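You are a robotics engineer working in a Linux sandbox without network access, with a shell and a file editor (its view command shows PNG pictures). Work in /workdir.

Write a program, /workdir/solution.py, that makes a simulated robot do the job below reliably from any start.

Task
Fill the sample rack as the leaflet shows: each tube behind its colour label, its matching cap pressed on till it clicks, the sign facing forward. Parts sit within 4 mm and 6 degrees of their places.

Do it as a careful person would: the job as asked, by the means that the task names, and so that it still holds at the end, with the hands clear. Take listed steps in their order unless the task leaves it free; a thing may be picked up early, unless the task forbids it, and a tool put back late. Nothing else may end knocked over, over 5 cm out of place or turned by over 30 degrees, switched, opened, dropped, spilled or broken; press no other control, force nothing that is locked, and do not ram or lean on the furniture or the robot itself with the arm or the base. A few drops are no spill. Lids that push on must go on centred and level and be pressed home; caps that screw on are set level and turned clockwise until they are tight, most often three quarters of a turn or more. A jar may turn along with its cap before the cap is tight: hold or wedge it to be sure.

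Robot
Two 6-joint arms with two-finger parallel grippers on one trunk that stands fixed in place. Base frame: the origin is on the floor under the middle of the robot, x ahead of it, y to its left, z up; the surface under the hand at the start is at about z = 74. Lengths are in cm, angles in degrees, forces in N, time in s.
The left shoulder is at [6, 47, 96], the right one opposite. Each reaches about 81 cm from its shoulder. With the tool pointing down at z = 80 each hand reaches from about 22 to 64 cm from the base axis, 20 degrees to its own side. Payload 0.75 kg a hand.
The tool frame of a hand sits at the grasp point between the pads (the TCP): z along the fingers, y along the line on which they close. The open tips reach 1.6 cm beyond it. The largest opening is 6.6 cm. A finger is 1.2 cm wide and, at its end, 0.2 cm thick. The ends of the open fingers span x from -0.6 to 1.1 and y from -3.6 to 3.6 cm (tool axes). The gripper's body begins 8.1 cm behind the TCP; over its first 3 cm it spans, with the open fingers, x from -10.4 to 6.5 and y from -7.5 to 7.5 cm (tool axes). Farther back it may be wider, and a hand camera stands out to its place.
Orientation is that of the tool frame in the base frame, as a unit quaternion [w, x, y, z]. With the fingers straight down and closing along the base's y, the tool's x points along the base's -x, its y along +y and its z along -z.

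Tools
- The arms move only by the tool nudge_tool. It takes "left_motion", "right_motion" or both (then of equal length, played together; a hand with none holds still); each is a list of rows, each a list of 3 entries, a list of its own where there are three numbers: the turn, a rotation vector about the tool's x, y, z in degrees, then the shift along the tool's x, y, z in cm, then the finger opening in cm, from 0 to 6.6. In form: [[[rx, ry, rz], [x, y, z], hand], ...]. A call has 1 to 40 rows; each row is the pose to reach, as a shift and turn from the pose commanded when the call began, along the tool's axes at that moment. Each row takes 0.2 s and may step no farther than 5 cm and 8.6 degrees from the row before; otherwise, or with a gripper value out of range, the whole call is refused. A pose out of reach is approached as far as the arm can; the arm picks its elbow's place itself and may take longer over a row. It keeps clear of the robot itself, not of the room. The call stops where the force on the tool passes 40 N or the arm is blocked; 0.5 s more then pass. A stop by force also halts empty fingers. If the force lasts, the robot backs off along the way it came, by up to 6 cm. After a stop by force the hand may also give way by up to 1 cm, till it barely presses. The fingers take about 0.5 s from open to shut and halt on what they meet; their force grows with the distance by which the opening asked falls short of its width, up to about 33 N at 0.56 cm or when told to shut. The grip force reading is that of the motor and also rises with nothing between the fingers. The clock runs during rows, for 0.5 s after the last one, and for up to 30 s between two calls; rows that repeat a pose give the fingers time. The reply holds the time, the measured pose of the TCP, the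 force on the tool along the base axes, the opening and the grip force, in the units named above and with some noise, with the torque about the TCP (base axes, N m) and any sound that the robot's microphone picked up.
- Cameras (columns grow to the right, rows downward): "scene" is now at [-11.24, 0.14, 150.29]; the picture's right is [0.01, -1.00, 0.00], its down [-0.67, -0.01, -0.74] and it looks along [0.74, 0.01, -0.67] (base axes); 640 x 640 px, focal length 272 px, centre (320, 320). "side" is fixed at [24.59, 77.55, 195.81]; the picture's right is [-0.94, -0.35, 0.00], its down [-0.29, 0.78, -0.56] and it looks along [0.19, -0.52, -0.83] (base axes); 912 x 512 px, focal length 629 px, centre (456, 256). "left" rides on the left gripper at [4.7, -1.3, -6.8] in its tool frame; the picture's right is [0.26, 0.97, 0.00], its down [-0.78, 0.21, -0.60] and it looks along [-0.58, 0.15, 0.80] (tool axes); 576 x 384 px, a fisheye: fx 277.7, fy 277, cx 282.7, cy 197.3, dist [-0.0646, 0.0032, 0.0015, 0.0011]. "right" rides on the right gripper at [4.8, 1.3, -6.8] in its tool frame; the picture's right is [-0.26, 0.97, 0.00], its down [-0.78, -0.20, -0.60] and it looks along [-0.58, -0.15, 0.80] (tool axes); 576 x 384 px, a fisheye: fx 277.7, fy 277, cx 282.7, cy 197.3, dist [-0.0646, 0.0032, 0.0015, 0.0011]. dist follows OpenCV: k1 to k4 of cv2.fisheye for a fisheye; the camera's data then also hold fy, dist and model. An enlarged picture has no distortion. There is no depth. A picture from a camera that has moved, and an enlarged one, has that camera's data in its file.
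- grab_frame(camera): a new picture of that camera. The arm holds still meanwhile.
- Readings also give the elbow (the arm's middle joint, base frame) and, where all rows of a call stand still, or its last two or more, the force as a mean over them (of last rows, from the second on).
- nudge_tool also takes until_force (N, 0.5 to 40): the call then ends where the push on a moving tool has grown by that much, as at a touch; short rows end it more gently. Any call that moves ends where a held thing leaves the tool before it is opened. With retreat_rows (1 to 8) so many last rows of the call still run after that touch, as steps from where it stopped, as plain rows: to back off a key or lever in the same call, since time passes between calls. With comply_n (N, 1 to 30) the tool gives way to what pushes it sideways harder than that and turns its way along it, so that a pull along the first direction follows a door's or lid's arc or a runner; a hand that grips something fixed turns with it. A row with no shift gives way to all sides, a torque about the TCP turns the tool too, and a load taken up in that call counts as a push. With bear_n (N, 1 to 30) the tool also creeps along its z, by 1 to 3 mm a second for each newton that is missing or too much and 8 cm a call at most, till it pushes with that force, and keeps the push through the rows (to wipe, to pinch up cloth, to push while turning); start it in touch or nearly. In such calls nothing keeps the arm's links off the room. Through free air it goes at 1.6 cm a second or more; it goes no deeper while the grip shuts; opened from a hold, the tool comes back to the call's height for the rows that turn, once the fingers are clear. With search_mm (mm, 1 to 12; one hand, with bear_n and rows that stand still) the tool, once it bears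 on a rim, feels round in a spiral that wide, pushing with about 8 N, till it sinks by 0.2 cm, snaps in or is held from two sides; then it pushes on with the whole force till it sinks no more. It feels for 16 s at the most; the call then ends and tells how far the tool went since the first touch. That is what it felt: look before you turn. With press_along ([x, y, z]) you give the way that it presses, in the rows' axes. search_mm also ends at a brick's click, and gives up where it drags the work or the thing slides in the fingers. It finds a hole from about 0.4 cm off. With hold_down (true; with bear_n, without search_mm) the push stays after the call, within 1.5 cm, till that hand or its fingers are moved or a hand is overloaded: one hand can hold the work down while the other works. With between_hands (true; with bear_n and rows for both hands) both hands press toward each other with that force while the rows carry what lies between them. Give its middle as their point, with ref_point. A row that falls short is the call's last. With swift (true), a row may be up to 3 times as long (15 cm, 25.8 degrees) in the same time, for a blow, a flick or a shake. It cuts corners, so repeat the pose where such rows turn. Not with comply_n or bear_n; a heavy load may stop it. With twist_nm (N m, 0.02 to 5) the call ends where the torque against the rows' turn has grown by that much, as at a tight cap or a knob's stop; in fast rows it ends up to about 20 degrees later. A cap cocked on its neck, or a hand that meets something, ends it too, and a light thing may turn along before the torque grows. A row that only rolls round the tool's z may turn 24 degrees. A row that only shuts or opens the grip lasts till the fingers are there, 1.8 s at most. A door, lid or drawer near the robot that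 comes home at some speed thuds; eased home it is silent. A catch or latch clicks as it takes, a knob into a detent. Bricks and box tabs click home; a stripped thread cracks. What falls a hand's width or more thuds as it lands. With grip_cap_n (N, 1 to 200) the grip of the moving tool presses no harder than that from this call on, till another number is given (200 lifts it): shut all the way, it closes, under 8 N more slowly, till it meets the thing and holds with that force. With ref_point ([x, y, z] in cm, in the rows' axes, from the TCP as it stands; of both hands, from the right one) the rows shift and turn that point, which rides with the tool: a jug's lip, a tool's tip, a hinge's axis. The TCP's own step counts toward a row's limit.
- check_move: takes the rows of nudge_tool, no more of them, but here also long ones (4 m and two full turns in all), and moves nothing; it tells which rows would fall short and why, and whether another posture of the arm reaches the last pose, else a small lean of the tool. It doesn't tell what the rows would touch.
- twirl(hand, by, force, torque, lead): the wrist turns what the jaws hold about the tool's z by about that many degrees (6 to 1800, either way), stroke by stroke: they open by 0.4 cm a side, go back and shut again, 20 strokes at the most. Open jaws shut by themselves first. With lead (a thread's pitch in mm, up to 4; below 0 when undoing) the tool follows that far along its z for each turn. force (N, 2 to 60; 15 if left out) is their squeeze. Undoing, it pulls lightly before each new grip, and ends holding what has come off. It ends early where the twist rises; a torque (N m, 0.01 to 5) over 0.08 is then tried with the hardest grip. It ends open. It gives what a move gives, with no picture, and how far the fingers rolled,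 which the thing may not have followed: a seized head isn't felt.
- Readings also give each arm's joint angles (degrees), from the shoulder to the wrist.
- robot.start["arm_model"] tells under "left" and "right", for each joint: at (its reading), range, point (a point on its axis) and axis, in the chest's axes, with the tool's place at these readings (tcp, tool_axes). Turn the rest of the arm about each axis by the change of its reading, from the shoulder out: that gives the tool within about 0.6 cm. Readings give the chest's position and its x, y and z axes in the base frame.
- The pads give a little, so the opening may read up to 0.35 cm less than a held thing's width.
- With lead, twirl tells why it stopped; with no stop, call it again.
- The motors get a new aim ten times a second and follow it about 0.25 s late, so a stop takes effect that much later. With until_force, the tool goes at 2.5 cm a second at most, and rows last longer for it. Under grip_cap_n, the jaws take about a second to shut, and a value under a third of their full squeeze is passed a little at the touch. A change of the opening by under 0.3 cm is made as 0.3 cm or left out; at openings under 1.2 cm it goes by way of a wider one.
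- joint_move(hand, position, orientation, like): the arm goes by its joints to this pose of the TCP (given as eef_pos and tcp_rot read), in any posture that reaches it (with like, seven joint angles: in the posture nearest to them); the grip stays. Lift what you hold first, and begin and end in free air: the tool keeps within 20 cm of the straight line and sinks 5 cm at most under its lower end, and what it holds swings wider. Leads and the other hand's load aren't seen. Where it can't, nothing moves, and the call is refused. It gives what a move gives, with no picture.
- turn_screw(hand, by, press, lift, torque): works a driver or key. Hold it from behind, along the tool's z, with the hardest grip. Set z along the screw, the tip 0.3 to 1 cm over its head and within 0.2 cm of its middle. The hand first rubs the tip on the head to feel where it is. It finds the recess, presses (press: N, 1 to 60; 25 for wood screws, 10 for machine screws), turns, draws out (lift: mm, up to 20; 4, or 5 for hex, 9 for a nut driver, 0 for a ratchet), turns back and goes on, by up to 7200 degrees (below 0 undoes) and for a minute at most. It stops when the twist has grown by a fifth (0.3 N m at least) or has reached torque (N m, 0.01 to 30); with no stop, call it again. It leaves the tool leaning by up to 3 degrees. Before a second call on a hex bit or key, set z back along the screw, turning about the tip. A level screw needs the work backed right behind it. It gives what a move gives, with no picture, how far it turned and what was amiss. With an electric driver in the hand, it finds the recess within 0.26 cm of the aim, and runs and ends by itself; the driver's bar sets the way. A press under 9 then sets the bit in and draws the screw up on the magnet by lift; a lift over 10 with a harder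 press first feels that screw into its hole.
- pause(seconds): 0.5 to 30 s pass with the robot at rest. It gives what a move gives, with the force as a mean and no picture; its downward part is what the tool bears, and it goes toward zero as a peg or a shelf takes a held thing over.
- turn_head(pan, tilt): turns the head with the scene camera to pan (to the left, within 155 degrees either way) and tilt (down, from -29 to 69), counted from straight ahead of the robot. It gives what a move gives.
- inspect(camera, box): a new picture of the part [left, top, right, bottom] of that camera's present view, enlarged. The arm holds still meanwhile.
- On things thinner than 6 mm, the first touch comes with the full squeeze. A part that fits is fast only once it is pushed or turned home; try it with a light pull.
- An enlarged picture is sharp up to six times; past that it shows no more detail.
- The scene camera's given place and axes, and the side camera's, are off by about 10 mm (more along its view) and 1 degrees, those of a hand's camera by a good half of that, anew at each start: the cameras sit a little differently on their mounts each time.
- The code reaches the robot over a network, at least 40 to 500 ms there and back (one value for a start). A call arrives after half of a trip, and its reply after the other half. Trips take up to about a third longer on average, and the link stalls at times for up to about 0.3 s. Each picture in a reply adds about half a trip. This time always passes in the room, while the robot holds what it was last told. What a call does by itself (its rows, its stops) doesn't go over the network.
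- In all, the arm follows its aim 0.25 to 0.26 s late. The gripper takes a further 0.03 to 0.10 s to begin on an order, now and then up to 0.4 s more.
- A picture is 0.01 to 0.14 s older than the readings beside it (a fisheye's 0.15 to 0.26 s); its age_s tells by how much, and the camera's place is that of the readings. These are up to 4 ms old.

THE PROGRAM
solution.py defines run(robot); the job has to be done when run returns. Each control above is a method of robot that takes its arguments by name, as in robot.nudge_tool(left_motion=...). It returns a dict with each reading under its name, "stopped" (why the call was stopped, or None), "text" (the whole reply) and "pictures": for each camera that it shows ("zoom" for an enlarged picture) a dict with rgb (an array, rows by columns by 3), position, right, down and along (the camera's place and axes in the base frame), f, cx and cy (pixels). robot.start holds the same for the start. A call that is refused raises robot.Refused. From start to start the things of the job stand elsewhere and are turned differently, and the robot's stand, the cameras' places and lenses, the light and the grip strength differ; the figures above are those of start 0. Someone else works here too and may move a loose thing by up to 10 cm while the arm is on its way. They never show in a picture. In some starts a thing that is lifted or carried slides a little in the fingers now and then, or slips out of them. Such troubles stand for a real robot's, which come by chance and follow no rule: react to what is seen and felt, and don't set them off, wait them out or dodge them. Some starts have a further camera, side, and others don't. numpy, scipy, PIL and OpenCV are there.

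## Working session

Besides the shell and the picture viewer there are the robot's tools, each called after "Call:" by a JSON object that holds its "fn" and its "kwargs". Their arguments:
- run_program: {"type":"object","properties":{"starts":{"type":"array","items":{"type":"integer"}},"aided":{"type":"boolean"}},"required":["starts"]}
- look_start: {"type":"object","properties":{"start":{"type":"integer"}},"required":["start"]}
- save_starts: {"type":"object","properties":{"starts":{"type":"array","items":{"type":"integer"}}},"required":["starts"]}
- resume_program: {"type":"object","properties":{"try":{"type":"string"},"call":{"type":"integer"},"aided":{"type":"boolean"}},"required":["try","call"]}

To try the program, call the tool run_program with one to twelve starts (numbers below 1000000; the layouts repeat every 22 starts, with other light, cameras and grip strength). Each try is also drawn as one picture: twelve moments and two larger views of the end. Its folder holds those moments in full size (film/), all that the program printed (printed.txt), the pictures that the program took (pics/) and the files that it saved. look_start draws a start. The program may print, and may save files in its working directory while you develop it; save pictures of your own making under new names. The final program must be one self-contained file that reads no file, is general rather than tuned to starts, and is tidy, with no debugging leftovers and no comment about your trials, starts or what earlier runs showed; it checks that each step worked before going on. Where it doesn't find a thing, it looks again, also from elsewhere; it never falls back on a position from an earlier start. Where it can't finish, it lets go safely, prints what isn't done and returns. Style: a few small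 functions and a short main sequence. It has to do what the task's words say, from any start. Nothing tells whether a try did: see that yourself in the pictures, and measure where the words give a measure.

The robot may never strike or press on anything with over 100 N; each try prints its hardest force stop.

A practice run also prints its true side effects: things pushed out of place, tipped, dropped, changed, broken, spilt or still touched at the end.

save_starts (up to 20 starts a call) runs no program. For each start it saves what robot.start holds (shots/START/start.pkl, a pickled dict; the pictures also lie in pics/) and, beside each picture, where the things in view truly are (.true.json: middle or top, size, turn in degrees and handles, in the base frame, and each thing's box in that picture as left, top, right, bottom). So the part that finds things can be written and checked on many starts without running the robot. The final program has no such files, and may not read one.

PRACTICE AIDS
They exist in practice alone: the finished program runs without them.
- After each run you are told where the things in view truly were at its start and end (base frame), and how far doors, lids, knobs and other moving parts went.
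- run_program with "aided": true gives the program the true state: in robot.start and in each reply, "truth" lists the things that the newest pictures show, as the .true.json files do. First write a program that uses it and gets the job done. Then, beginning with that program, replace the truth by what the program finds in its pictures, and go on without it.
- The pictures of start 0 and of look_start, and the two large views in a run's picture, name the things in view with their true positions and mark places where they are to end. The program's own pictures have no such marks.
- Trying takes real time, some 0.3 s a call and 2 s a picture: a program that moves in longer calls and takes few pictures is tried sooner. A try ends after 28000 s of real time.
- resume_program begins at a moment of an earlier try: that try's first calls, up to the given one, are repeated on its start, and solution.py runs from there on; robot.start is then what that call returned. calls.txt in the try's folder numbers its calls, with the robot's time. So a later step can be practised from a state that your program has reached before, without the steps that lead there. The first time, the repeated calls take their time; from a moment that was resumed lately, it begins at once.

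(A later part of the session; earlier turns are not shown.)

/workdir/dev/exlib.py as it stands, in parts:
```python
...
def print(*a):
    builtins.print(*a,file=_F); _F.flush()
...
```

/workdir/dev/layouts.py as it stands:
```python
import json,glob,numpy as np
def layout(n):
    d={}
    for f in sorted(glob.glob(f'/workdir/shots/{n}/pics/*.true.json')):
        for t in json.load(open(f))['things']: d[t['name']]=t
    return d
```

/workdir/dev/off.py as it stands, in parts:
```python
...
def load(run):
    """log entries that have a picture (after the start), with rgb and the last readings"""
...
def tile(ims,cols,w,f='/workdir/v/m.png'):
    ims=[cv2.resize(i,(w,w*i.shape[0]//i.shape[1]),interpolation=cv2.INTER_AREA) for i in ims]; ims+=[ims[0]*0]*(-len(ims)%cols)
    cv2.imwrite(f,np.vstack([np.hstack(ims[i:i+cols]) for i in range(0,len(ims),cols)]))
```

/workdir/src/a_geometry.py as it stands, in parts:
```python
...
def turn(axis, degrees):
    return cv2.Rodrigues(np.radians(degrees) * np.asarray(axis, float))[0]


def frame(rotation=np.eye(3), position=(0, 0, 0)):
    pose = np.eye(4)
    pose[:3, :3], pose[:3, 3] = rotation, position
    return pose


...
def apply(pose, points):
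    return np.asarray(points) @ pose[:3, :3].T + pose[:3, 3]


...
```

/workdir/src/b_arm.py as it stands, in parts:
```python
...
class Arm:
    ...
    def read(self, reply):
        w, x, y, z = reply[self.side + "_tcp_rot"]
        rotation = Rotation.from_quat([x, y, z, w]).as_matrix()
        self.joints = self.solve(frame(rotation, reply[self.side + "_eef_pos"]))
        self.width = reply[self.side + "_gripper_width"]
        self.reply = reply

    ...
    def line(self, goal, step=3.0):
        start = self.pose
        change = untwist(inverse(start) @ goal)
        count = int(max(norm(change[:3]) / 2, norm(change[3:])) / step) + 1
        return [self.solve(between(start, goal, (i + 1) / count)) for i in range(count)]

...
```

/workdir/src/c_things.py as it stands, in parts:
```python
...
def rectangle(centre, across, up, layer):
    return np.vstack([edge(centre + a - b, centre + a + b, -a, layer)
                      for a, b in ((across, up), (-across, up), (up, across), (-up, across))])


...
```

```bash
cd /workdir && cat src/e_cameras.py src/f_find.py dev/dbg.py off.py layouts.py
```

```text
# ---------------------------------------------------------------- cameras and their calibration

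WIDE, CLOSE, FINGERS = [90, 0, 490, 240], [150, 20, 430, 300], [90, 40, 490, 380]
OFFSET_SPREAD = np.array([1.5, 0.3, 0.3, 3, 2, 2.5])
SIGHTING_NOISE = np.array([0.1, 0.1, 0.1, 0.05, 0.05, 0.05])


class Unfinished(Exception):
    """A step that could not be done."""


class Hand(Arm):
    """An arm with its camera."""

    def __init__(self, robot, side):
        super().__init__(robot, side)
        self.mount = self.nominal_mount = inverse(self.pose) @ camera_pose(robot.start["pictures"][side])
        self.white, self.sightings = None, []

    def look(self, box=WIDE):
        picture = self.robot.inspect(camera=self.side, box=box)["pictures"]["zoom"]
        self.joints = self.solve(camera_pose(picture) @ inverse(self.nominal_mount))
        view = View(picture, self.pose @ self.mount, self.white, self.pose, self.width)
        self.white = view.white
        return view

    def find_mount(self):
        """Finds the camera's true place on the hand from the outline of the fingers."""
        for y, tilt in ((33, -20), (22, -12), (42, -5)):
            self.travel(frame(leaning(0, tilt), [30, self.sign * y, 100]))
            view = self.look(FINGERS)
            view.hand, edges = None, finger_outline(self.width)
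            ranges = [0, 0, 0, span(1, 0.1), span(1.2, 0.1), span(2.1, 0.15)]
            guess = align(view, lambda eye: edges, self.pose, np.eye(4), ranges, 2)[1]
            tool, support, _ = fit([view], lambda eye: edges, guess, np.ones(6))
            if support > 0.85:
                self.mount = inverse(tool) @ view.pose
                return
        raise Unfinished(f"the {self.side} camera does not show the fingers clearly")

    def viewpoints(self, target, count):
        """Poses above the table that look at a target from postures as unlike as possible."""
        poses = []
        for x, y, z, aside in itertools.product((26, 34, 42, 50), (0, 12, 24, 36), (95, 104), (-25, 0, 25)):
            place = np.array([x, self.sign * y, z])
            sight = target - place
            pose = frame(leaning(bearing(sight), min(angle(sight, -Z) - 12, 42)) @ turn(Z, aside), place)
            if self.margin(pose) > 5 and 20 < norm(sight) < 42 and abs(self.solve(pose)[3:]).max() < 100:
                poses.append(pose)
        joints, chosen = np.array([self.solve(pose) for pose in poses]), [0]
        while len(chosen) < count:
            chosen.append(norm((joints[:, None] - joints[chosen]) / joints.std(0)).min(1).argmax())
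        return [poses[i] for i in sorted(chosen, key=lambda i: joints[i, 0])]

    def sight(self, rack, station):
        """Looks at the rack and notes its pose in the camera beside the joint readings."""
        view = self.look()
        ranges = [span(7, 0.7), span(7, 0.7), span(6, 1.5), 0, 0, 0]
        guess = align(view, rack_outline, rack, inverse(rack) @ view.pose, ranges, 1.5)[1]
        pose, support, information = fit([view], rack_outline, guess, [5, 5, 5, 3, 3, 3], reaches=(12, 8, 5, 3, 2, 2))
        if support > 0.7:
            scatter = np.linalg.cholesky(np.linalg.inv(information) + np.diag(SIGHTING_NOISE ** 2))
            self.sightings.append((station, self.joints, inverse(view.pose) @ pose, np.linalg.inv(scatter)))
        return view, self.joints


def calibrate(hands, stations):
    """Sets the joint offsets that make all sightings agree, and gives the rack's pose at each station."""
    def racks(x):
        return [rack @ twist(np.r_[0, 0, change, 0]) for rack, change in zip(stations, x[12:].reshape(-1, 3))]

    def errors(x):
        poses, offsets = racks(x), x[:12].reshape(2, 6)
        return np.concatenate([(offsets / OFFSET_SPREAD).ravel(), x[12:] / 10] + [
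            weight @ untwist(inverse(hand.forward(joints + offset) @ hand.mount @ seen) @ poses[station])
            for hand, offset in zip(hands, offsets) for station, joints, seen, weight in hand.sightings])

    best = least_squares(errors, np.zeros(12 + 3 * len(stations)), loss="soft_l1", ftol=1e-5).x
    hands[0].offset, hands[1].offset = best[:12].reshape(2, 6)
    return racks(best)


class Head:
    """The scene camera."""

    def __init__(self, robot):
        self.robot, self.correction, self.white = robot, np.eye(4), None
        robot.turn_head(pan=0, tilt=48)
        self.whole = robot.grab_frame(camera="scene")["pictures"]["scene"]

    def look(self, target, radius):
        local = apply(inverse(self.correction @ camera_pose(self.whole)), target)
        middle = local[:2] / local[2] * self.whole["f"] + [self.whole["cx"], self.whole["cy"]]
        half = radius / local[2] * self.whole["f"]
        box = np.clip(np.r_[middle - half, middle + half], 0, len(self.whole["rgb"])).astype(int).tolist()
        picture = self.robot.inspect(camera="scene", box=box)["pictures"]["zoom"]
        view = View(picture, self.correction @ camera_pose(picture), self.white)
        self.white = view.white
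        return view

    def adjust(self, view, seen, rack):
        """Corrects the camera's pose from a view that shows the rack near `seen`, while it truly stands at `rack`."""
        seen = fit([view], rack_outline, seen, [1, 1, 1, 1, 1, 1.5], inverse(seen) @ view.pose)[0]
        self.correction = rack @ inverse(seen) @ self.correction


# ---------------------------------------------------------------- finding things

ON_TABLE = [0, 0, 10, 3, 3, 0]


def search_table(view, outline, centre, extent, yaws):
    """The pose on the table, around a centre, at which an outline is best found, and the share found."""
    scale = view.focal / norm(view.eye - centre)
    ranges = [0, 0, 0, span(extent[0], 1.2), span(extent[1], 1.2), 0]
    found = [align(view, outline, frame(turn(Z, yaw), centre), frame(turn(Z, -yaw)), ranges, 0.6 * scale)
             for yaw in yaws]
    reaches = (int(1.5 * scale), int(scale), 5, 3, 2, 2)
    fits = [fit([view], outline, pose, [0.7, 0.7, 10, 3, 3, 0], reaches=reaches)[:2]
            for _, pose in sorted(found, key=lambda pair: -pair[0])[:3]]
    pose, support = max(fits, key=lambda pair: pair[1])
    return frame(turn(Z, bearing(pose[:3, 0])), pose[:3, 3]), support


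def probes(view, part, middles, axis):
    """Pixels inside and just outside a part's silhouette, were it at each of these places; -9 where unseen."""
    rays = unit(middles - view.eye)
    aside = unit(np.cross(axis, rays))
    upward, end = np.cross(rays, aside), part.radius * abs(rays @ axis)[:, None]
    inside = [(0.4 * i * part.radius, j, 0) for i in (-1, 1) for j in (-0.8, -0.4, 0, 0.4, 0.8)]
    outside = [(i * (part.radius + 0.7), j, 0) for i in (-1, 1) for j in (-0.5, 0, 0.5)] + [(0, -1, -0.7), (0, 1, 0.7)]
    points = np.array([middles + i * aside + j * part.height / 2 * axis + (j * end + beyond) * upward
                       for i, j, beyond in inside + outside])
    return np.where(view.sees(points)[..., None], view.pixels(points), -9)


def blot(view, image, points):
    """Blanks what some points span in a view."""
    if apply(inverse(view.pose), points)[:, 2].min() > 1:
        cv2.fillConvexPoly(image, cv2.convexHull(np.int32(view.pixels(points).clip(-5000, 5000))), 0)


def corners(block):
    return np.array(list(itertools.product(*np.transpose(block))))


def evidence(view, part, pixels, others):
    """How well the probes show the part's colour inside only; `others` are point sets that hide or mimic it."""
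    colour = ramp(view.layers[part.layer], 0.25, 0.65)
    for points in others:
        blot(view, colour, points)
    seen, shown = pixels[..., 0] > 0, sample(colour, pixels)
    inside = ((shown[:10] - sample(view.layers[BARE], pixels[:10])) * seen[:10]).mean(0)
    return inside - 1.5 * (shown[10:] * seen[10:]).mean(0)


# ---- development only
import pickle, builtins, warnings, time, traceback
warnings.simplefilter('ignore')
np.set_printoptions(precision=2,suppress=True,linewidth=220)
_F=open('out.txt','w'); LOG=[]; KEEP=False
def say(*a): builtins.print(*a,file=_F); _F.flush()
class Spy:
    def __init__(s,robot):
        s._r=robot; s.start=robot.start; s.Refused=robot.Refused; s.n=0; s.truth={}; s._keep('start',{},robot.start)
    def _keep(s,name,kw,r):
        d={k:v for k,v in r.items() if k not in('pictures',)}
        d['call']=name; d['n']=s.n; d['kw']={k:v for k,v in kw.items() if 'motion' not in k}
        d['pictures']={c:{**p,'rgb':cv2.imencode('.png',p['rgb'][...,::-1])[1]} if KEEP else {k:v for k,v in p.items() if k!='rgb'} for c,p in r.get('pictures',{}).items()}
        s.truth.update({t['name']:t for t in r.get('truth',[])})
        LOG.append(d); s.last=r
    def __getattr__(s,name):
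        def f(**kw):
            r=getattr(s._r,name)(**kw); s.n+=1; s._keep(name,kw,r); return r
        return f
def save(): pickle.dump(LOG,open('log.pkl','wb'))
def extra(r):
    known=('time_s','left_','right_','chest','head','left joints','right joints')
    return ' | '.join(l for l in r['text'].split('\n') if not l.startswith(known))
def show(a,tag,goal=None):
    r=a.reply; e=''
    if goal is not None:
        d=untwist(a.pose@inverse(goal)); e=f'err {a.pose[:3,3]-goal[:3,3]} {d[:3]}'
    say(f"#{a.robot.n} {r['time_s']:.1f} {tag} {a.side[0]}",a.pose[:3,3],e,'u',a.aim-a.joints,'f',np.array(r[a.side+'_ft_force']),'w',a.width,r['stopped'] or '',extra(r))
KNOWN={34.0:0}
CAL={19:([1.23,0.59,-0.2,-4.16,0.26,-0.73],[-0.88,-0.02,-0.54,2.69,0.08,-0.53]),11:([1.54,-0.16,0.36,-3.45,-2.8,-0.15],[-0.58,-0.15,0.04,1.61,-0.08,-0.7]),7:([-0.95,-0.15,-0.44,2.46,0.38,0.16],[-1.18,-0.19,0.46,2.95,-0.29,1.13])}
def setup(robot):
    robot=Spy(robot); A=Arm(robot,'left'),Arm(robot,'right')
    x=robot.truth['sample rack']['centre'][0]; n={53.7:19,56.2:11,54.4:7}[x]
    for a,c in zip(A,CAL[n]):
        a.offset=np.array(c); a.anchor(); a.travel(frame(leaning(0,0),[30,45*a.sign,105]))
    robot.grab_frame(camera='scene')
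    return robot,A
def tr(robot,name):
    t=robot.truth[name]; return t['centre'],t.get('tilt'),t['foot_top_z'],t['yaw']
def rack_pose(robot):
    t=robot.truth['sample rack']; return frame(turn(Z,t['yaw']),[*t['centre'][:2],74])
def zoom(robot,a,box=(90,0,490,240)): return robot.inspect(camera=a.side,box=list(box))
def about(p,R): return shift(p)@frame(R)@shift(-np.array(p))
def scene_zoom(robot,H,h):
    v=robot.start['pictures']['scene']; d=np.array(H)-v['position']; w=[v['cx']+v['f']*d@v['right']/(d@v['along']),v['cy']+v['f']*d@v['down']/(d@v['along'])]
    return robot.inspect(camera='scene',box=[int(w[0]-h),int(w[1]-h),int(w[0]+h),int(w[1]+h)])cat: off.py: No such file or directory
cat: layouts.py: No such file or directory
```

View /workdir/v/m.png

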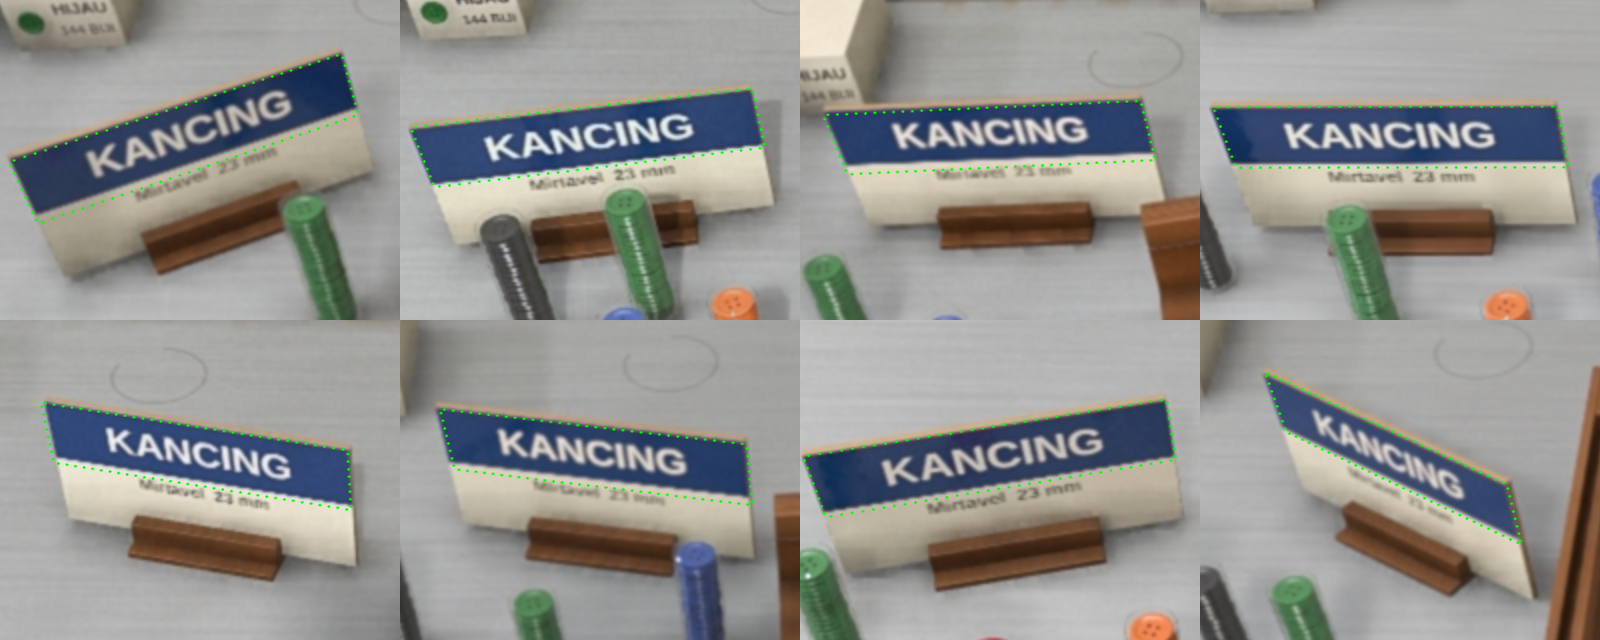

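```bash
cd /workdir && cat dev/off.py dev/layouts.py m11.py m10.py dev/e11.py dev/e10.py dev/e9.py dev/e6.py dev/e5.py; ls; ls runs
```

```text
import sys,pickle,types,glob,json,time,warnings; sys.path.insert(0,'/workdir/dev'); warnings.simplefilter('ignore')
from layouts import layout
exec(''.join(open(f).read() for f in sorted(glob.glob('/workdir/src/*.py'))))
np.set_printoptions(precision=2,suppress=True,linewidth=220)
_r=types.SimpleNamespace(start=pickle.load(open('/workdir/shots/0/start.pkl','rb')))
L,R=Arm(_r,'left'),Arm(_r,'right')
def about(p,R): return shift(p)@frame(R)@shift(-np.array(p))
def load(run):
    """log entries that have a picture (after the start), with rgb and the last readings"""
    run=run if '/' in run else '/workdir/runs/'+run
    log=pickle.load(open(run+'/log.pkl','rb')); files=[f for f in sorted(glob.glob(run+'/pics/*.png'),key=lambda f:int(f.split('/')[-1].split('_')[0])) if '/000_' not in f]
    out=[]; last=log[0]; truth={}
    for e in log:
        if 'left_eef_pos' in e: last=e
        truth={**truth,**{t['name']:t for t in e.get('truth',[])}}
        if e['n'] and e['pictures']:
            f=files[len(out)]; p=dict(next(iter(e['pictures'].values()))); p['rgb']=cv2.imread(f)[...,::-1]
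            out.append(dict(pic=p,camera=e['kw'].get('camera'),call=e['call'],box=e['kw'].get('box'),reply=last,truth=truth,n=e['n'],file=f))
    return log,out
def tpose(t): return frame(turn(Z,t['yaw']),[*t['centre'][:2],t['foot_top_z'][0]])
def sketch(v,outline,pose,k=1,col=(0,255,0),im=None):
    if im is None: im=cv2.resize(np.uint8(np.clip(v.rgb[...,::-1]*190,0,255)),None,fx=k,fy=k)
    for u in v.trace(outline,pose,0)[1]: cv2.circle(im,tuple(np.round(((u+.5)*k-.5)*8).astype(int)),6,col,-1,cv2.LINE_AA,3)
    return im
def tile(ims,cols,w,f='/workdir/v/m.png'):
    ims=[cv2.resize(i,(w,w*i.shape[0]//i.shape[1]),interpolation=cv2.INTER_AREA) for i in ims]; ims+=[ims[0]*0]*(-len(ims)%cols)
    cv2.imwrite(f,np.vstack([np.hstack(ims[i:i+cols]) for i in range(0,len(ims),cols)]))
import json,glob,numpy as np
def layout(n):
    d={}
    for f in sorted(glob.glob(f'/workdir/shots/{n}/pics/*.true.json')):
        for t in json.load(open(f))['things']: d[t['name']]=t
    return d
exec(open('dev/off.py').read())
ims=[]
for run in sorted(glob.glob('runs/019_*')):
    log,P=load(run); truth=P[-1]['truth']; K=tpose(truth['sample rack']); t=time.time()
    v=View(P[3]['pic'],camera_pose(P[3]['pic']))
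    T,s=search_table(v,rack_outline,np.array([52,0,74]),(18,22),range(0,360,8)); t1=time.time()-t
    print(run[-7:],'rack',round(s,2),untwist(inverse(K)@T)[2:5],round(t1,1),end=' ')
    seen=fit([v],rack_outline,T,[1,1,1,1,1,1.5],inverse(T)@v.pose)[0]; fix=K@inverse(seen)
    v=View(P[1]['pic'],fix@camera_pose(P[1]['pic']),v.white); S=tpose(truth['header sign']); t=time.time()
    T,s=search_table(v,sign_outline,np.array([66,28,74.5]),(18,24),range(-160,-19,8)); t1=time.time()-t
    print('sign',round(s,2),untwist(inverse(S)@T)[2:5],round(t1,1))
    c=v.pixels(S[:3,3]+5*Z).astype(int); ims.append(sketch(v,sign_outline,S,2)[max(2*c[1]-160,0):,max(2*c[0]-200,0):][:320,:400])
tile(ims[:8],4,400)
exec(open('dev/off.py').read())
for run in ('019_start0','019_start1','019_start13','018_start19'):
    log,P=load(run); L.read(log[0]); M0=inverse(L.pose)@camera_pose(log[0]['pictures']['left']); o=[]
    for p in P:
        if p['camera']=='left' and p['call']=='inspect':
            c=camera_pose(p['pic']); v=View(p['pic'],c,c@inverse(M0),p['reply']['left_gripper_width']); rgb=np.float32(p['pic']['rgb'])
            o.append(v.white(rgb).astype(int).tolist() if '019' in run else np.percentile(rgb[:120,:200].reshape(-1,3),70,0).astype(int).tolist())
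    print(run,o[:20])
    print('  scene',[View(p['pic'],camera_pose(p['pic'])).white(np.float32(p['pic']['rgb'])).astype(int).tolist() for p in P if p['camera']=='scene'])
def viewpoints(arm, target, count):
    """Tool poses above the table that look at a target from postures as unlike as possible."""
    poses = []
    for x, y, z, aside in itertools.product((26, 34, 42, 50), (0, 12, 24, 36), (93, 102), (-25, 0, 25)):
        place = np.array([x, arm.sign * y, z])
        sight = target - place
        tilt = min(angle(sight, -Z) - 20, 40)
        pose = frame(leaning(bearing(sight), tilt) @ turn(Z, aside), place)
        if arm.margin(pose) > 5 and 22 < norm(sight) < 42 and abs(arm.solve(pose)[3:]).max() < 100:
            poses.append(pose)
    joints, chosen = np.array([arm.solve(pose) for pose in poses]), [0]
    while len(chosen) < count:
        chosen.append(norm((joints[:, None] - joints[chosen]) / joints.std(0)).min(1).argmax())
    return [poses[i] for i in sorted(chosen, key=lambda i: joints[i, 0])]
def run(robot):
    robot=Spy(robot); A=Arm(robot,'left'),Arm(robot,'right')
    home=lambda a: a.travel(frame(leaning(0,0),[28,47*a.sign,106]))
    for a in A: a.anchor(); home(a)
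    robot.turn_head(pan=0,tilt=48)
    v=robot.grab_frame(camera='scene')['pictures']['scene']; c=np.array(robot.truth['sample rack']['centre'])
    def scene(p,half):
        d=np.array(p)-v['position']; h=half*v['f']/(d@v['along']); u=[v['cx']+v['f']*d@v['right']/(d@v['along']),v['cy']+v['f']*d@v['down']/(d@v['along'])]
        return robot.inspect(camera='scene',box=[int(u[0]-h),int(u[1]-h),int(u[0]+h),int(u[1]+h)])
    scene([45,32,77],34); scene([45,-32,77],34); scene([50,0,77],34)
    for a in A:
        a.travel(frame(leaning(0,-20),[30,35*a.sign,100]))
        for w in (1.5,4,6.6): a.grip(w); zoom(robot,a,(90,40,490,380))
        for P in viewpoints(a,c,8): a.travel(P); zoom(robot,a,(90,0,490,240))
        for x,y in ((36,14),(36,36),(52,32)):
            p=np.array([x,y*a.sign,102]); a.travel(frame(leaning(bearing(p-a.shoulder),15),p)); robot.grab_frame(camera=a.side)
        home(a)
    save()
def run(robot):
    robot,(L,R)=setup(robot); name='blue button tube'
    rack=rack_pose(robot)
    c=np.array(robot.truth[name]['centre']); p=np.r_[c[:2],82]
    def pick(p,at,op):
        G=frame(leaning(bearing(p-L.shoulder),22),p)@shift(-np.array(at))
        L.opening=op; L.travel(shift([0,0,16])@G); L.move(shift([0,0,4])@G); zoom(robot,L); L.move(G,1); L.settle(G); show(L,'at',G); zoom(robot,L)
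        L.grip(0); show(L,'shut',G); zoom(robot,L); return G
    G=pick(p,[.2,0,.3],5)
    hold=inverse(L.pose)@shift([*robot.truth[name]['centre'][:2],74])
    L.move(shift([0,0,14])@G); zoom(robot,L); say(tr(robot,name))
    H=apply(rack,[-11.375,-4.5,3.6]); az=bearing(H-L.shoulder); spin=turn(Z,az-bearing(p-L.shoulder))
    u=turn(Z,az)@X; v=turn(Z,az)@Y
    def tool(pos,R=np.eye(3)): return frame(R@spin,pos)@inverse(hold)
    L.travel(tool(H+[0,0,8]))
    def state(tag):
        foot=(L.pose@hold)[:3,3]-H; t=tr(robot,name)
        say(f'#{robot.n}',tag,'foot',np.array([foot@u,foot@v,foot[2]]),'true',np.array([(t[0]-H)@u,(t[0]-H)@v]),t[1],round(t[2][0]-H[2],2),L.width,L.reply['stopped'] or '',extra(L.reply))
    def glide(keys):
        path=[]
        for (p0,a0),(p1,a1) in zip(keys,keys[1:]):
            n=int(max(norm(p1-p0)/.25,abs(a1-a0)/2))+1
            path+=[L.solve(tool(p0+(p1-p0)*k,turn(u,-(a0+(a1-a0)*k)))) for k in np.arange(1,n+1)/n]
        L.follow(path,False)
    def tilt_in(P,s,th,deep):
        K=turn(u,-th); A=P+s*.45*v
        L.move(tool(A+2.5*Z,K)); L.move(tool(A+.9*Z,K),1); L.settle(tool(A+.9*Z,K),hold[:3,3]); state('hover')
        glide([(A+.9*Z,th),(A-.4*Z,th),(P-s*.5*v-.5*Z,th)]); state('slid')
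        glide([(P-s*.5*v-.5*Z,th),(P-s*.5*v-.7*Z,0),(P-deep*Z,0)]); state('level')
    offs=((0,0),(.3,0),(-.3,0),(0,.3),(0,-.3),(.2,.2),(-.2,-.2),(0,0))
    for du,dv in offs:
        say('--',du,dv); P=H+u*du+v*dv
        tilt_in(P,-1,12,2.2)
        L.move(tool(H+[0,0,3]),1,False); state('out'); zoom(robot,L)
    tilt_in(H,-1,12,2.6)
    L.grip(4.5); state('open'); L.move(shift([0,0,6])@L.pose); state('up'); zoom(robot,L)
    H=np.r_[apply(rack,[-11.375,-4.5,0])[:2],84.5]; say(H,tr(robot,name))
    name='yellow tube cap'; p=np.r_[robot.truth[name]['centre'][:2],75.0]
    G=pick(p,[.3,0,.95],5.2); say(tr(robot,name))
    hold=inverse(L.pose)@shift([*robot.truth[name]['centre'][:2],74]); spin=turn(Z,az-bearing(p-L.shoulder))
    L.move(shift([0,0,16])@G); zoom(robot,L); say(tr(robot,name))
    L.travel(tool(H+[0,0,5]))
    for du,dv in offs:
        say('--',du,dv); P=H+u*du+v*dv
        tilt_in(P,1,12,1.1); say('   tube',tr(robot,'blue button tube')); zoom(robot,L,(160,40,440,320))
        L.move(tool(H+[0,0,2]),1,False); state('out'); zoom(robot,L,(160,40,440,320))
    save()
def plan(L,S):
    def tool(al,be,lean,w,flip,x):
        top=apply(about([0,-2,0],turn(X,al)),[x,.25,10])
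        return S@frame(turn(X,be)@turn(Y,180-lean),top)@shift([0,-w/2,1.3])@frame(turn(Z,flip))@shift([-.2,0,0])
    best=None
    for flip in (0,180):
      for lean in (12,):
        for x in (0,3,6):
          al=next((a for a in range(0,60) if L.margin(tool(a,a,lean,.5,flip,x))>0 and L.margin(tool(a,a,lean,.5,flip,x)@shift([0,0,-4]))>0),None)
          be=next((b for b in range(0,65) if L.margin(tool(0,b,lean/3,6,flip,x))>0 and L.margin(shift([0,0,5])@tool(0,b,lean/3,6,flip,x)@shift([0,0,-4]))>0),None)
          if al is not None and be is not None and (best is None or al<best[0]): best=al,be,flip,lean,x
    return tool,best
def run(robot):
    robot,(L,R)=setup(robot); name='header sign'
    t=robot.truth[name]; S=frame(turn(Z,t['yaw']),[*t['centre'][:2],74])
    def state(tag): show(L,tag); say('    ',tr(robot,name))
    tool,(al,be,flip,lean,x)=plan(L,S); say(al,be,flip,lean,x); l0=lean/3
    def look(): zoom(robot,L,(90,40,490,380)); scene_zoom(robot,t['centre'],45)
    G=tool(0,be,l0,6,flip,x); L.opening=6.6; L.travel(shift([-8,0,14])@G); L.move(shift([0,0,1])@G@shift([0,0,-5])); L.move(G,1); state('at'); look(); say(L.joints)
    for k,w in ((1/3,4.8),(2/3,3.2),(1,1.8)):
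        L.opening=w; L.move(tool(al*k,be+(al-be)*k,l0+(lean-l0)*k,w,flip,x),.7); state('tip'); say(L.joints)
    look(); L.opening=0; L.move(tool(al,al,lean,.5,flip,x)); L.grip(0); state('shut'); look()
    up=S[:3,:3]@turn(X,al)@Z; P=L.pose
    for i in (1.5,3,5): L.move(shift(up*i)@P,.7,False); state('lift')
    look()
    G=frame(turn(Z,-90)@turn(Y,180-lean)@turn(Z,flip),[42,45,100]); L.move(shift([-10,0,6])@L.pose); L.travel(G); state('near'); robot.grab_frame(camera='left'); scene_zoom(robot,[42,45,95],60); scene_zoom(robot,t['centre'],45)
    if al<5:
        L.move(shift([0,0,-16.2])@G); L.grip(5); L.move(G); L.grip(0)
        G=S@frame(turn(X,45)@turn(Y,180),[0,-3.5,2]); L.travel(shift([0,0,14])@G); L.move(shift([0,0,0])@G); L.move(shift(S[:3,1]*9)@G,1,False); state('pushed'); L.move(shift([-5,0,15])@L.pose)
    save()
def run(robot):
    robot=Spy(robot)
    L,R=Arm(robot,'left'),Arm(robot,'right')
    L.anchor()
    p=np.array([38,8,100.]); L.travel(frame(leaning(bearing(p-L.shoulder),22),p))
    for name,st,n in (('roll',[0,0,.1,0,0,0],22),('lat',[0,0,0,0,.03,0],22),('pitch',[0,.1,0,0,0,0],22),('zero',[0]*6,6)):
        T0=L.pose; out=[]
        for i in range(n):
            L.read(robot.nudge_tool(left_motion=[[st[:3],st[3:],6.6]]))
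            say(name,untwist(inverse(T0)@L.pose),L.reply['left_joint angles'],L.reply['left_ft_force'])
    save()
def run(robot):
    robot=Spy(robot)
    A=Arm(robot,'left'),Arm(robot,'right')
    rng=np.random.default_rng(1)
    for a in A: a.anchor(); a.travel(frame(leaning(0,0),[30,45*a.sign,105]))
    for L in A:
      for p in ([35,10,95],[42,-3,95],[55,35,97],[32,35,90]):
        p=np.array(p)*[1,L.sign,1]
        T=frame(leaning(bearing(p-L.shoulder),22),p); L.travel(shift([0,0,4])@T); show(L,'travel',shift([0,0,4])@T)
        L.move(T); show(L,'down',T)
        for k in range(4):
            T=shift(rng.normal(0,.2,3)*(k>0))@T
            for i in range(3): L.move(T); show(L,'fine%d'%i,T)
        for k in range(4):
            T=shift([0,0,-.6])@T; L.move(T,.3); show(L,'dz',T)
        for k in range(2):
            T=shift([0,0,2])@T; L.move(T); show(L,'up',T)
        say(L.play.ravel())
      L.move(shift([0,0,10])@T); L.travel(frame(leaning(0,0),[30,45*L.sign,105]))
    save()
a1.py
a2.py
a3.py
a4.py
a5.py
a6.py
a7.py
all_truth.txt
b1.py
b2.py
b3.py
b4.py
b5.py
b6.py
cal.pkl
cal2.pkl
col.pkl
dev
fing.pkl
geo.py
geo2.py
m1.py
m10.py
m11.py
m2.py
m3.py
m4.py
m5.py
m6.py
m7.py
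m8.py
m9.py
mont.py
obs.pkl
obs2.pkl
pics
runs
shots
solution.py
src
start0
v
003_start0
004_start11
005_start11
006_start11
007_start11
007_start19
007_start7
008_start19
009_start19
010_start11
010_start19
011_start19
012_start19
013_start19
014_start7
015_start7
016_start7
017_start11
017_start19
017_start7
018_start19
019_start0
019_start1
019_start10
019_start13
019_start16
019_start17
019_start20
019_start4
019_start5
019_start9
```

View /workdir/start0/pics/000_side.png

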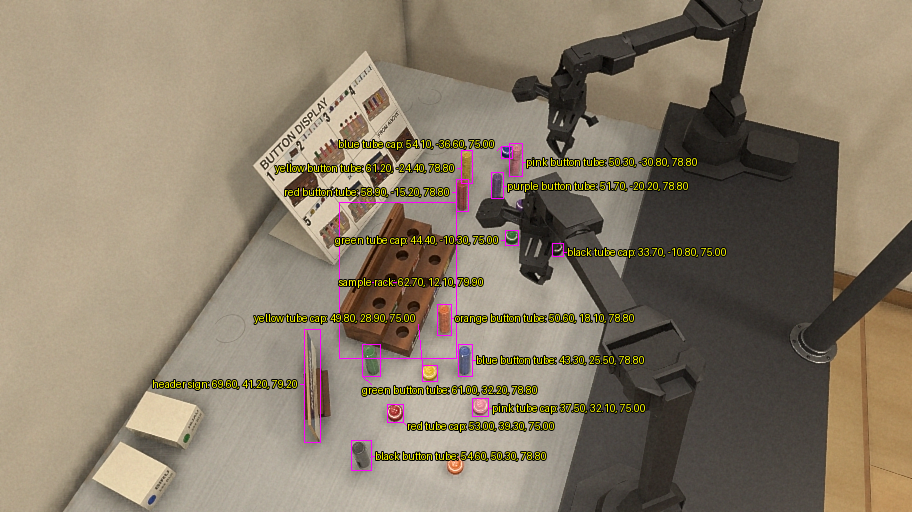

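```bash
cd /workdir && cat > p0.py <<'E'
exec(open('dev/off.py').read())
ims=[]
col=dict(green=(0,150,0),pink=(200,130,255),orange=(0,130,255),purple=(170,0,130),black=(0,0,0),red=(0,0,220),blue=(220,50,0),yellow=(0,210,230))
def px(p): return (int(200-p[1]*3),int(270-p[0]*3))
for n in range(22):
    d=layout(n); im=np.full((240,400,3),235,np.uint8)
    for name,t in d.items():
        c=np.array(t['centre']); w=name.split()
        if w[0] in col and ('tube' in name):
            cv2.circle(im,px(c),5,col[w[0]],-1 if 'button' in name else 1,cv2.LINE_AA)
        else:
            s=t['size']; T=frame(turn(Z,t['yaw']),c); P=[px(apply(T,[a*s[0]/2,b*s[1]/2,0])) for a,b in((-1,-1),(1,-1),(1,1),(-1,1))]
            cv2.polylines(im,[np.int32(P)],True,(30,60,130),1,cv2.LINE_AA); cv2.line(im,P[0],P[1],(0,0,255),2)
    T=frame(turn(Z,-90),[35.5,-1.5,0]); P=[px(apply(T,[a*15,b*7.3,0])) for a,b in((-1,-1),(1,-1),(1,1),(-1,1))]; cv2.polylines(im,[np.int32(P)],True,(150,150,150),1)
    cv2.putText(im,str(n),(5,20),0,.6,(0,0,0)); cv2.rectangle(im,(0,0),(399,239),(0,0,0))
    ims.append(im)
tile(ims,4,400)
print(layout(0).keys()); print(layout(0)['header sign'])
E
python p0.py
```

```text
dict_keys(['sample rack', 'black button tube', 'red button tube', 'blue button tube', 'yellow button tube', 'green button tube', 'pink button tube', 'orange button tube', 'purple button tube', 'header sign', 'black tube cap', 'red tube cap', 'blue tube cap', 'yellow tube cap', 'green tube cap', 'pink tube cap'])
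{'name': 'header sign', 'centre': [69.6, 41.2, 79.2], 'size': [20.0, 0.5, 9.5], 'yaw': -59.0, 'tilt': 0, 'foot_top_z': [74.5, 84.0], 'box': [304, 329, 320, 442]}
```

View /workdir/v/m.png

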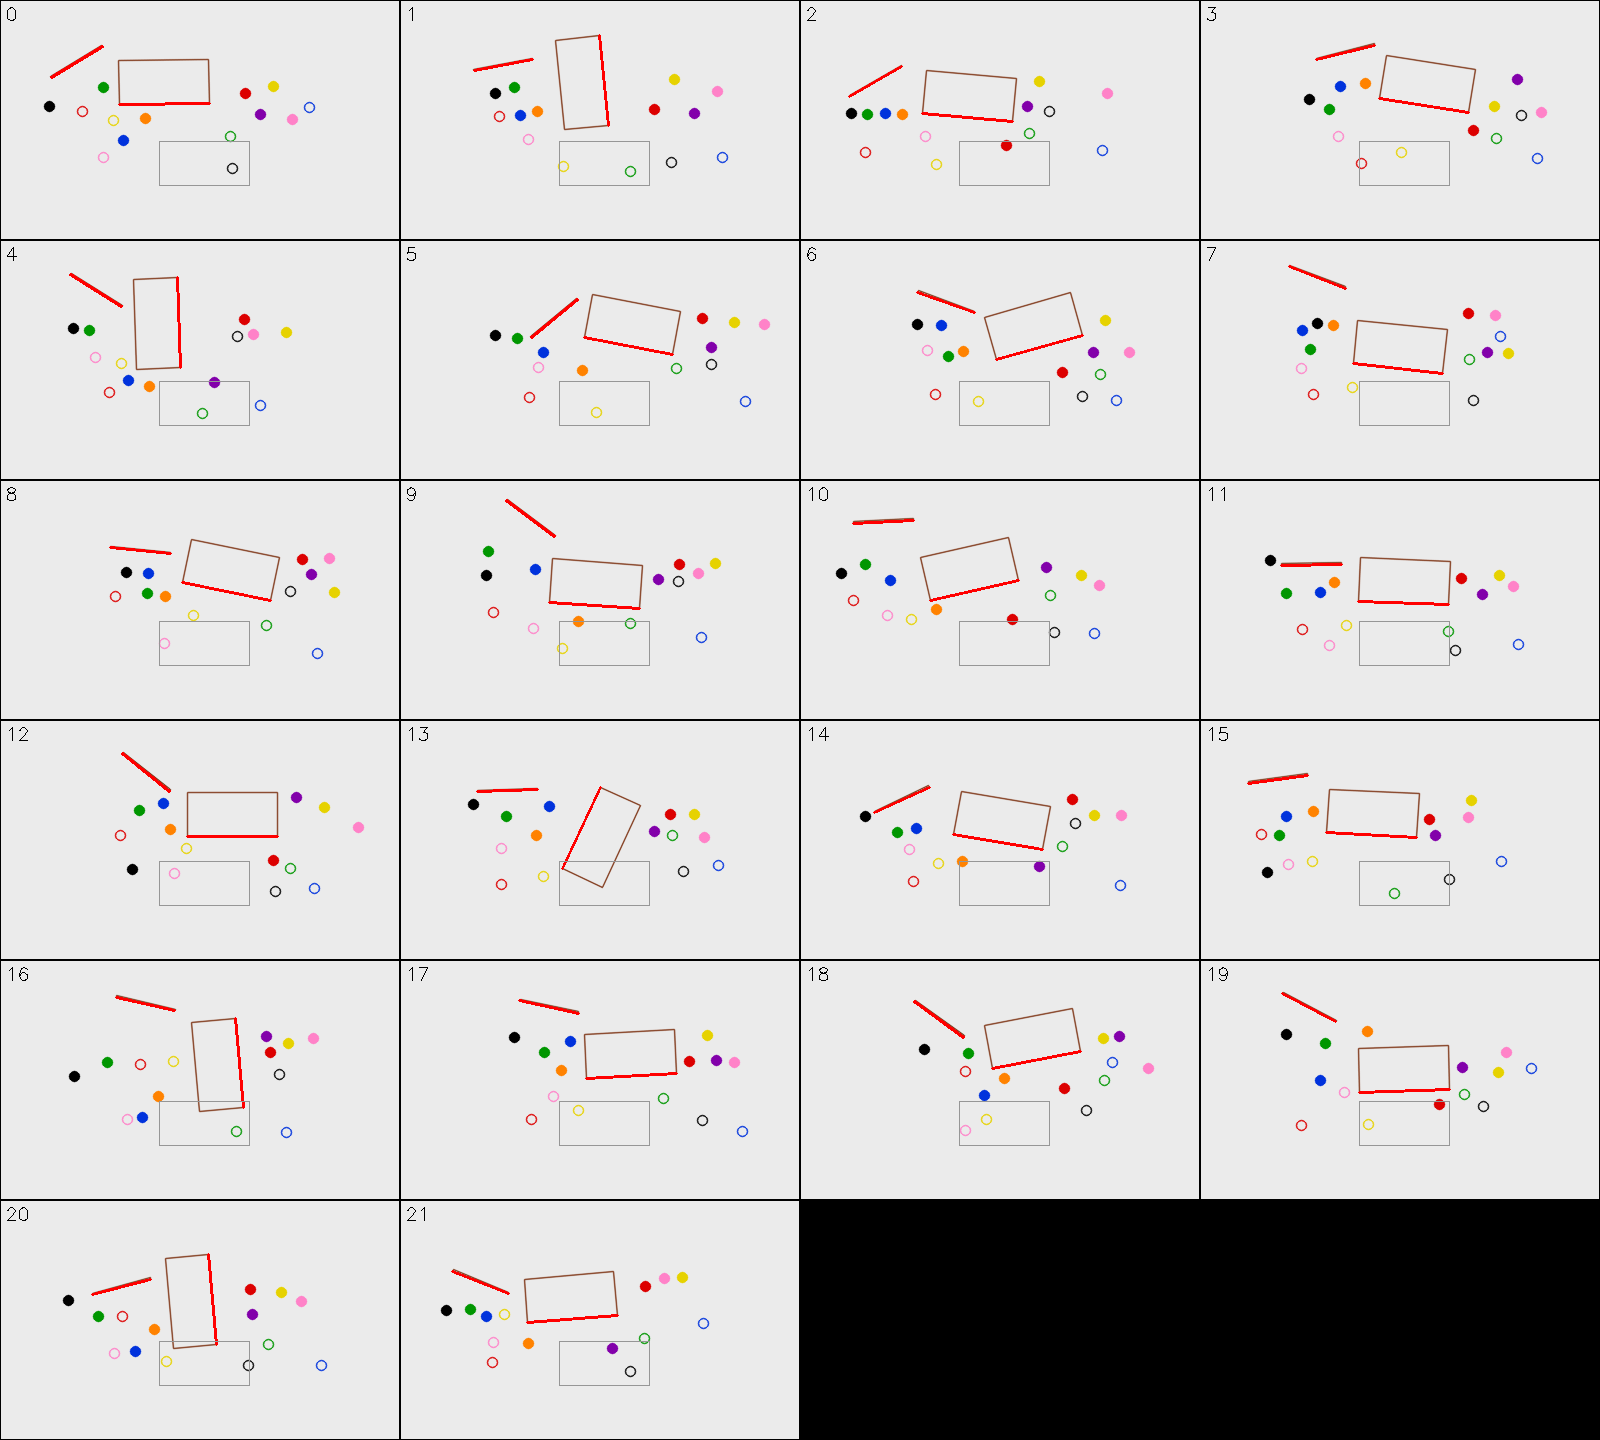

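```bash
cd /workdir && cat dev/e4.py dev/e7.py | cut -c1-220; cat > p1.py <<'E'
exec(open('dev/off.py').read())
log,P=load('019_start0'); print([(p['camera'],p['pic']['rgb'].shape,round(p['pic']['f'])) for p in P[:10]])
tile([P[i]['pic']['rgb'][...,::-1] for i in (8,10,22,24)],2,700)
E
python p1.py
```

```text
def run(robot):
    A={'left':Arm(robot,'left'),'right':Arm(robot,'right')}
    keep(robot.start,'start')
    T=truth(robot.start); rk=T['sample rack']; c=np.array(rk['centre'])
    rng=np.random.default_rng(int(robot.start['left_eef_pos'][0]*100))
    tall=[np.array(t['centre']) for n,t in T.items() if 'button' in n]
    home=lambda a,sg: a.goq(ik([28,sg*45,103],tool_rot(0,0),sg),tag='home')
    for side,sg in (('left',1),('right',-1)): home(A[side],sg)
    keep(robot.grab_frame(camera='scene'),'scene')
    v=robot.start['pictures']['scene']
    def scene(p,half):
        d=np.array(p)-v['position']; u=[v['cx']+v['f']*d@v['right']/(d@v['along']),v['cy']+v['f']*d@v['down']/(d@v['along'])]
        return keep(robot.inspect(camera='scene',box=[int(u[0]-half),int(u[1]-half),int(u[0]+half),int(u[1]+half)]),'scenezoom')
    scene(c,55); scene([50,32,77],90); scene([50,-28,77],90)
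    for side,sg in (('left',1),('right',-1)):
        a=A[side]
        a.goq(ik([30,sg*30,100],tool_rot(-sg*30,-25),sg),tag='cal')
        for w in (6.6,4.5,2.5,0.5):
            a.go(grip=w,hold=4,tag='open'); keep(robot.inspect(camera=side,box=[90,40,490,380]),'fingers '+side)
        a.grip=6.6; n=0
        while n<26:
            low=n>=20
            p=np.array([rng.uniform(27,33),sg*rng.uniform(5,40),rng.uniform(79,84)]) if low else np.array([rng.uniform(28,52),sg*rng.uniform(-3,45),rng.uniform(91,100)])
            if low and min(np.linalg.norm((t-p)[:2]) for t in tall)<13: continue
            az=np.degrees(np.arctan2(c[1]-p[1],c[0]-p[0]))+rng.uniform(-25,25); R=tool_rot(az,rng.uniform(0,30))
            if np.linalg.norm(p-HAND*R[:,2]-a.sh)>58.5: continue
            q=ik(p,R,sg)
            if q[4]<15 or abs(q[3])>70 or abs(q[5])>110: continue
            if n==20: a.goq(ik([28,sg*25,98],tool_rot(0,0),sg),tag='via')
            if low and n>20: a.go(a.cp+[0,0,12],tag='via')
            if low: a.goq(ik(p+[0,0,12],R,sg),tag='via')
            a.goq(q,hold=3,tag='pose'); n+=1
            keep(robot.inspect(camera=side,box=[90,0,490,240]),'rack '+side)
        a.go(a.cp+[0,0,15]); home(a,sg)
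    save()
def run(robot):
    robot,(L,R)=setup(robot); name='blue button tube'
    c=np.array(robot.truth[name]['centre']); p=np.r_[c[:2],81.6]
    G=frame(leaning(bearing(p-L.shoulder),22),p)
    L.opening=5; L.travel(shift([0,0,12])@G); L.move(shift([0,0,4])@G); zoom(robot,L); L.move(G,1); L.settle(G); show(L,'at',G); zoom(robot,L)
    L.grip(0); show(L,'shut',G); say(tr(robot,name)); zoom(robot,L)
    hold=inverse(L.pose)@shift([*robot.truth[name]['centre'][:2],74])
    L.move(shift([0,0,14])@G); zoom(robot,L); say(tr(robot,name))
    H=apply(rack_pose(robot),[-11.375,-4.5,3.6]); az=bearing(H-L.shoulder); spin=turn(Z,az-bearing(p-L.shoulder))
    u=turn(Z,az)@X; v=turn(Z,az)@Y
    def tool(pos,R=np.eye(3)): return frame(R@spin,pos)@inverse(hold)
    L.travel(tool(H+[0,0,8]))
    def state(tag):
        foot=(L.pose@hold)[:3,3]-H; t=tr(robot,name)
        say(f'#{robot.n} {L.reply["time_s"]}',tag,'foot',np.array([foot@u,foot@v,foot[2]]),'true',np.array([(t[0]-H)@u,(t[0]-H)@v]),t[1],round(t[2][0]-H[2],2),L.reply['left_ft_force'],L.reply['stopped'] or '',extra(L.rep
    for mode in ('plain','search','tilt'):
      for du,dv in ((0,0),(.25,0),(-.25,0),(0,.25),(0,-.25))[:1 if mode=='plain' else 5]:
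        P=H+u*du+v*dv; say('--',mode,du,dv)
        if mode!='tilt':
            L.move(tool(P+[0,0,2])); L.move(tool(P+[0,0,.5]),1); L.settle(tool(P+[0,0,.5]),hold[:3,3]); state('hover'); zoom(robot,L,(200,0,440,140))
            L.move(tool(P+[0,0,-.6]),.3,free=False); state('down')
            if mode=='search':
                L.send([L.aim]*2,bear_n=8,search_mm=6,press_along=(L.forward(L.aim)[:3,:3].T@-Z).tolist()); state('search')
            else: L.move(tool(P+[0,0,-3]),.5,free=False); state('push')
        else:
            K=turn(v,-9)
            L.move(tool(P+u*.4+[0,0,2],K)); L.move(tool(P+u*.4+[0,0,.7],K),1); L.settle(tool(P+u*.4+[0,0,.7],K),hold[:3,3]); state('hover')
            L.move(tool(P+u*.4+[0,0,-.5],K),.3,free=False); state('down')
            L.follow([L.solve(tool(P+u*d+[0,0,-.7],K)) for d in np.linspace(.4,-.4,5)],False); state('slide'); zoom(robot,L,(200,0,440,140))
            L.move(tool(P+[0,0,-1.6]),.5,free=False); state('erect')
            L.move(tool(P+[0,0,-3]),.5,free=False); state('push')
        L.move(shift([0,0,4])@L.pose,1,free=False)
        if mode=='search': state('lifted'); L.anchor()
        L.move(tool(H+[0,0,5])); state('out')
    say(tr(robot,'sample rack'))
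    save()
[('scene', (640, 640, 3), 272), ('scene', (640, 640, 3), 863), ('scene', (640, 640, 3), 863), ('scene', (640, 640, 3), 894), ('left', (576, 576, 3), 227), ('left', (576, 576, 3), 227), ('left', (576, 576, 3), 227), ('left', (576, 576, 3), 213), ('left', (576, 576, 3), 213), ('left', (576, 576, 3), 213)]
```

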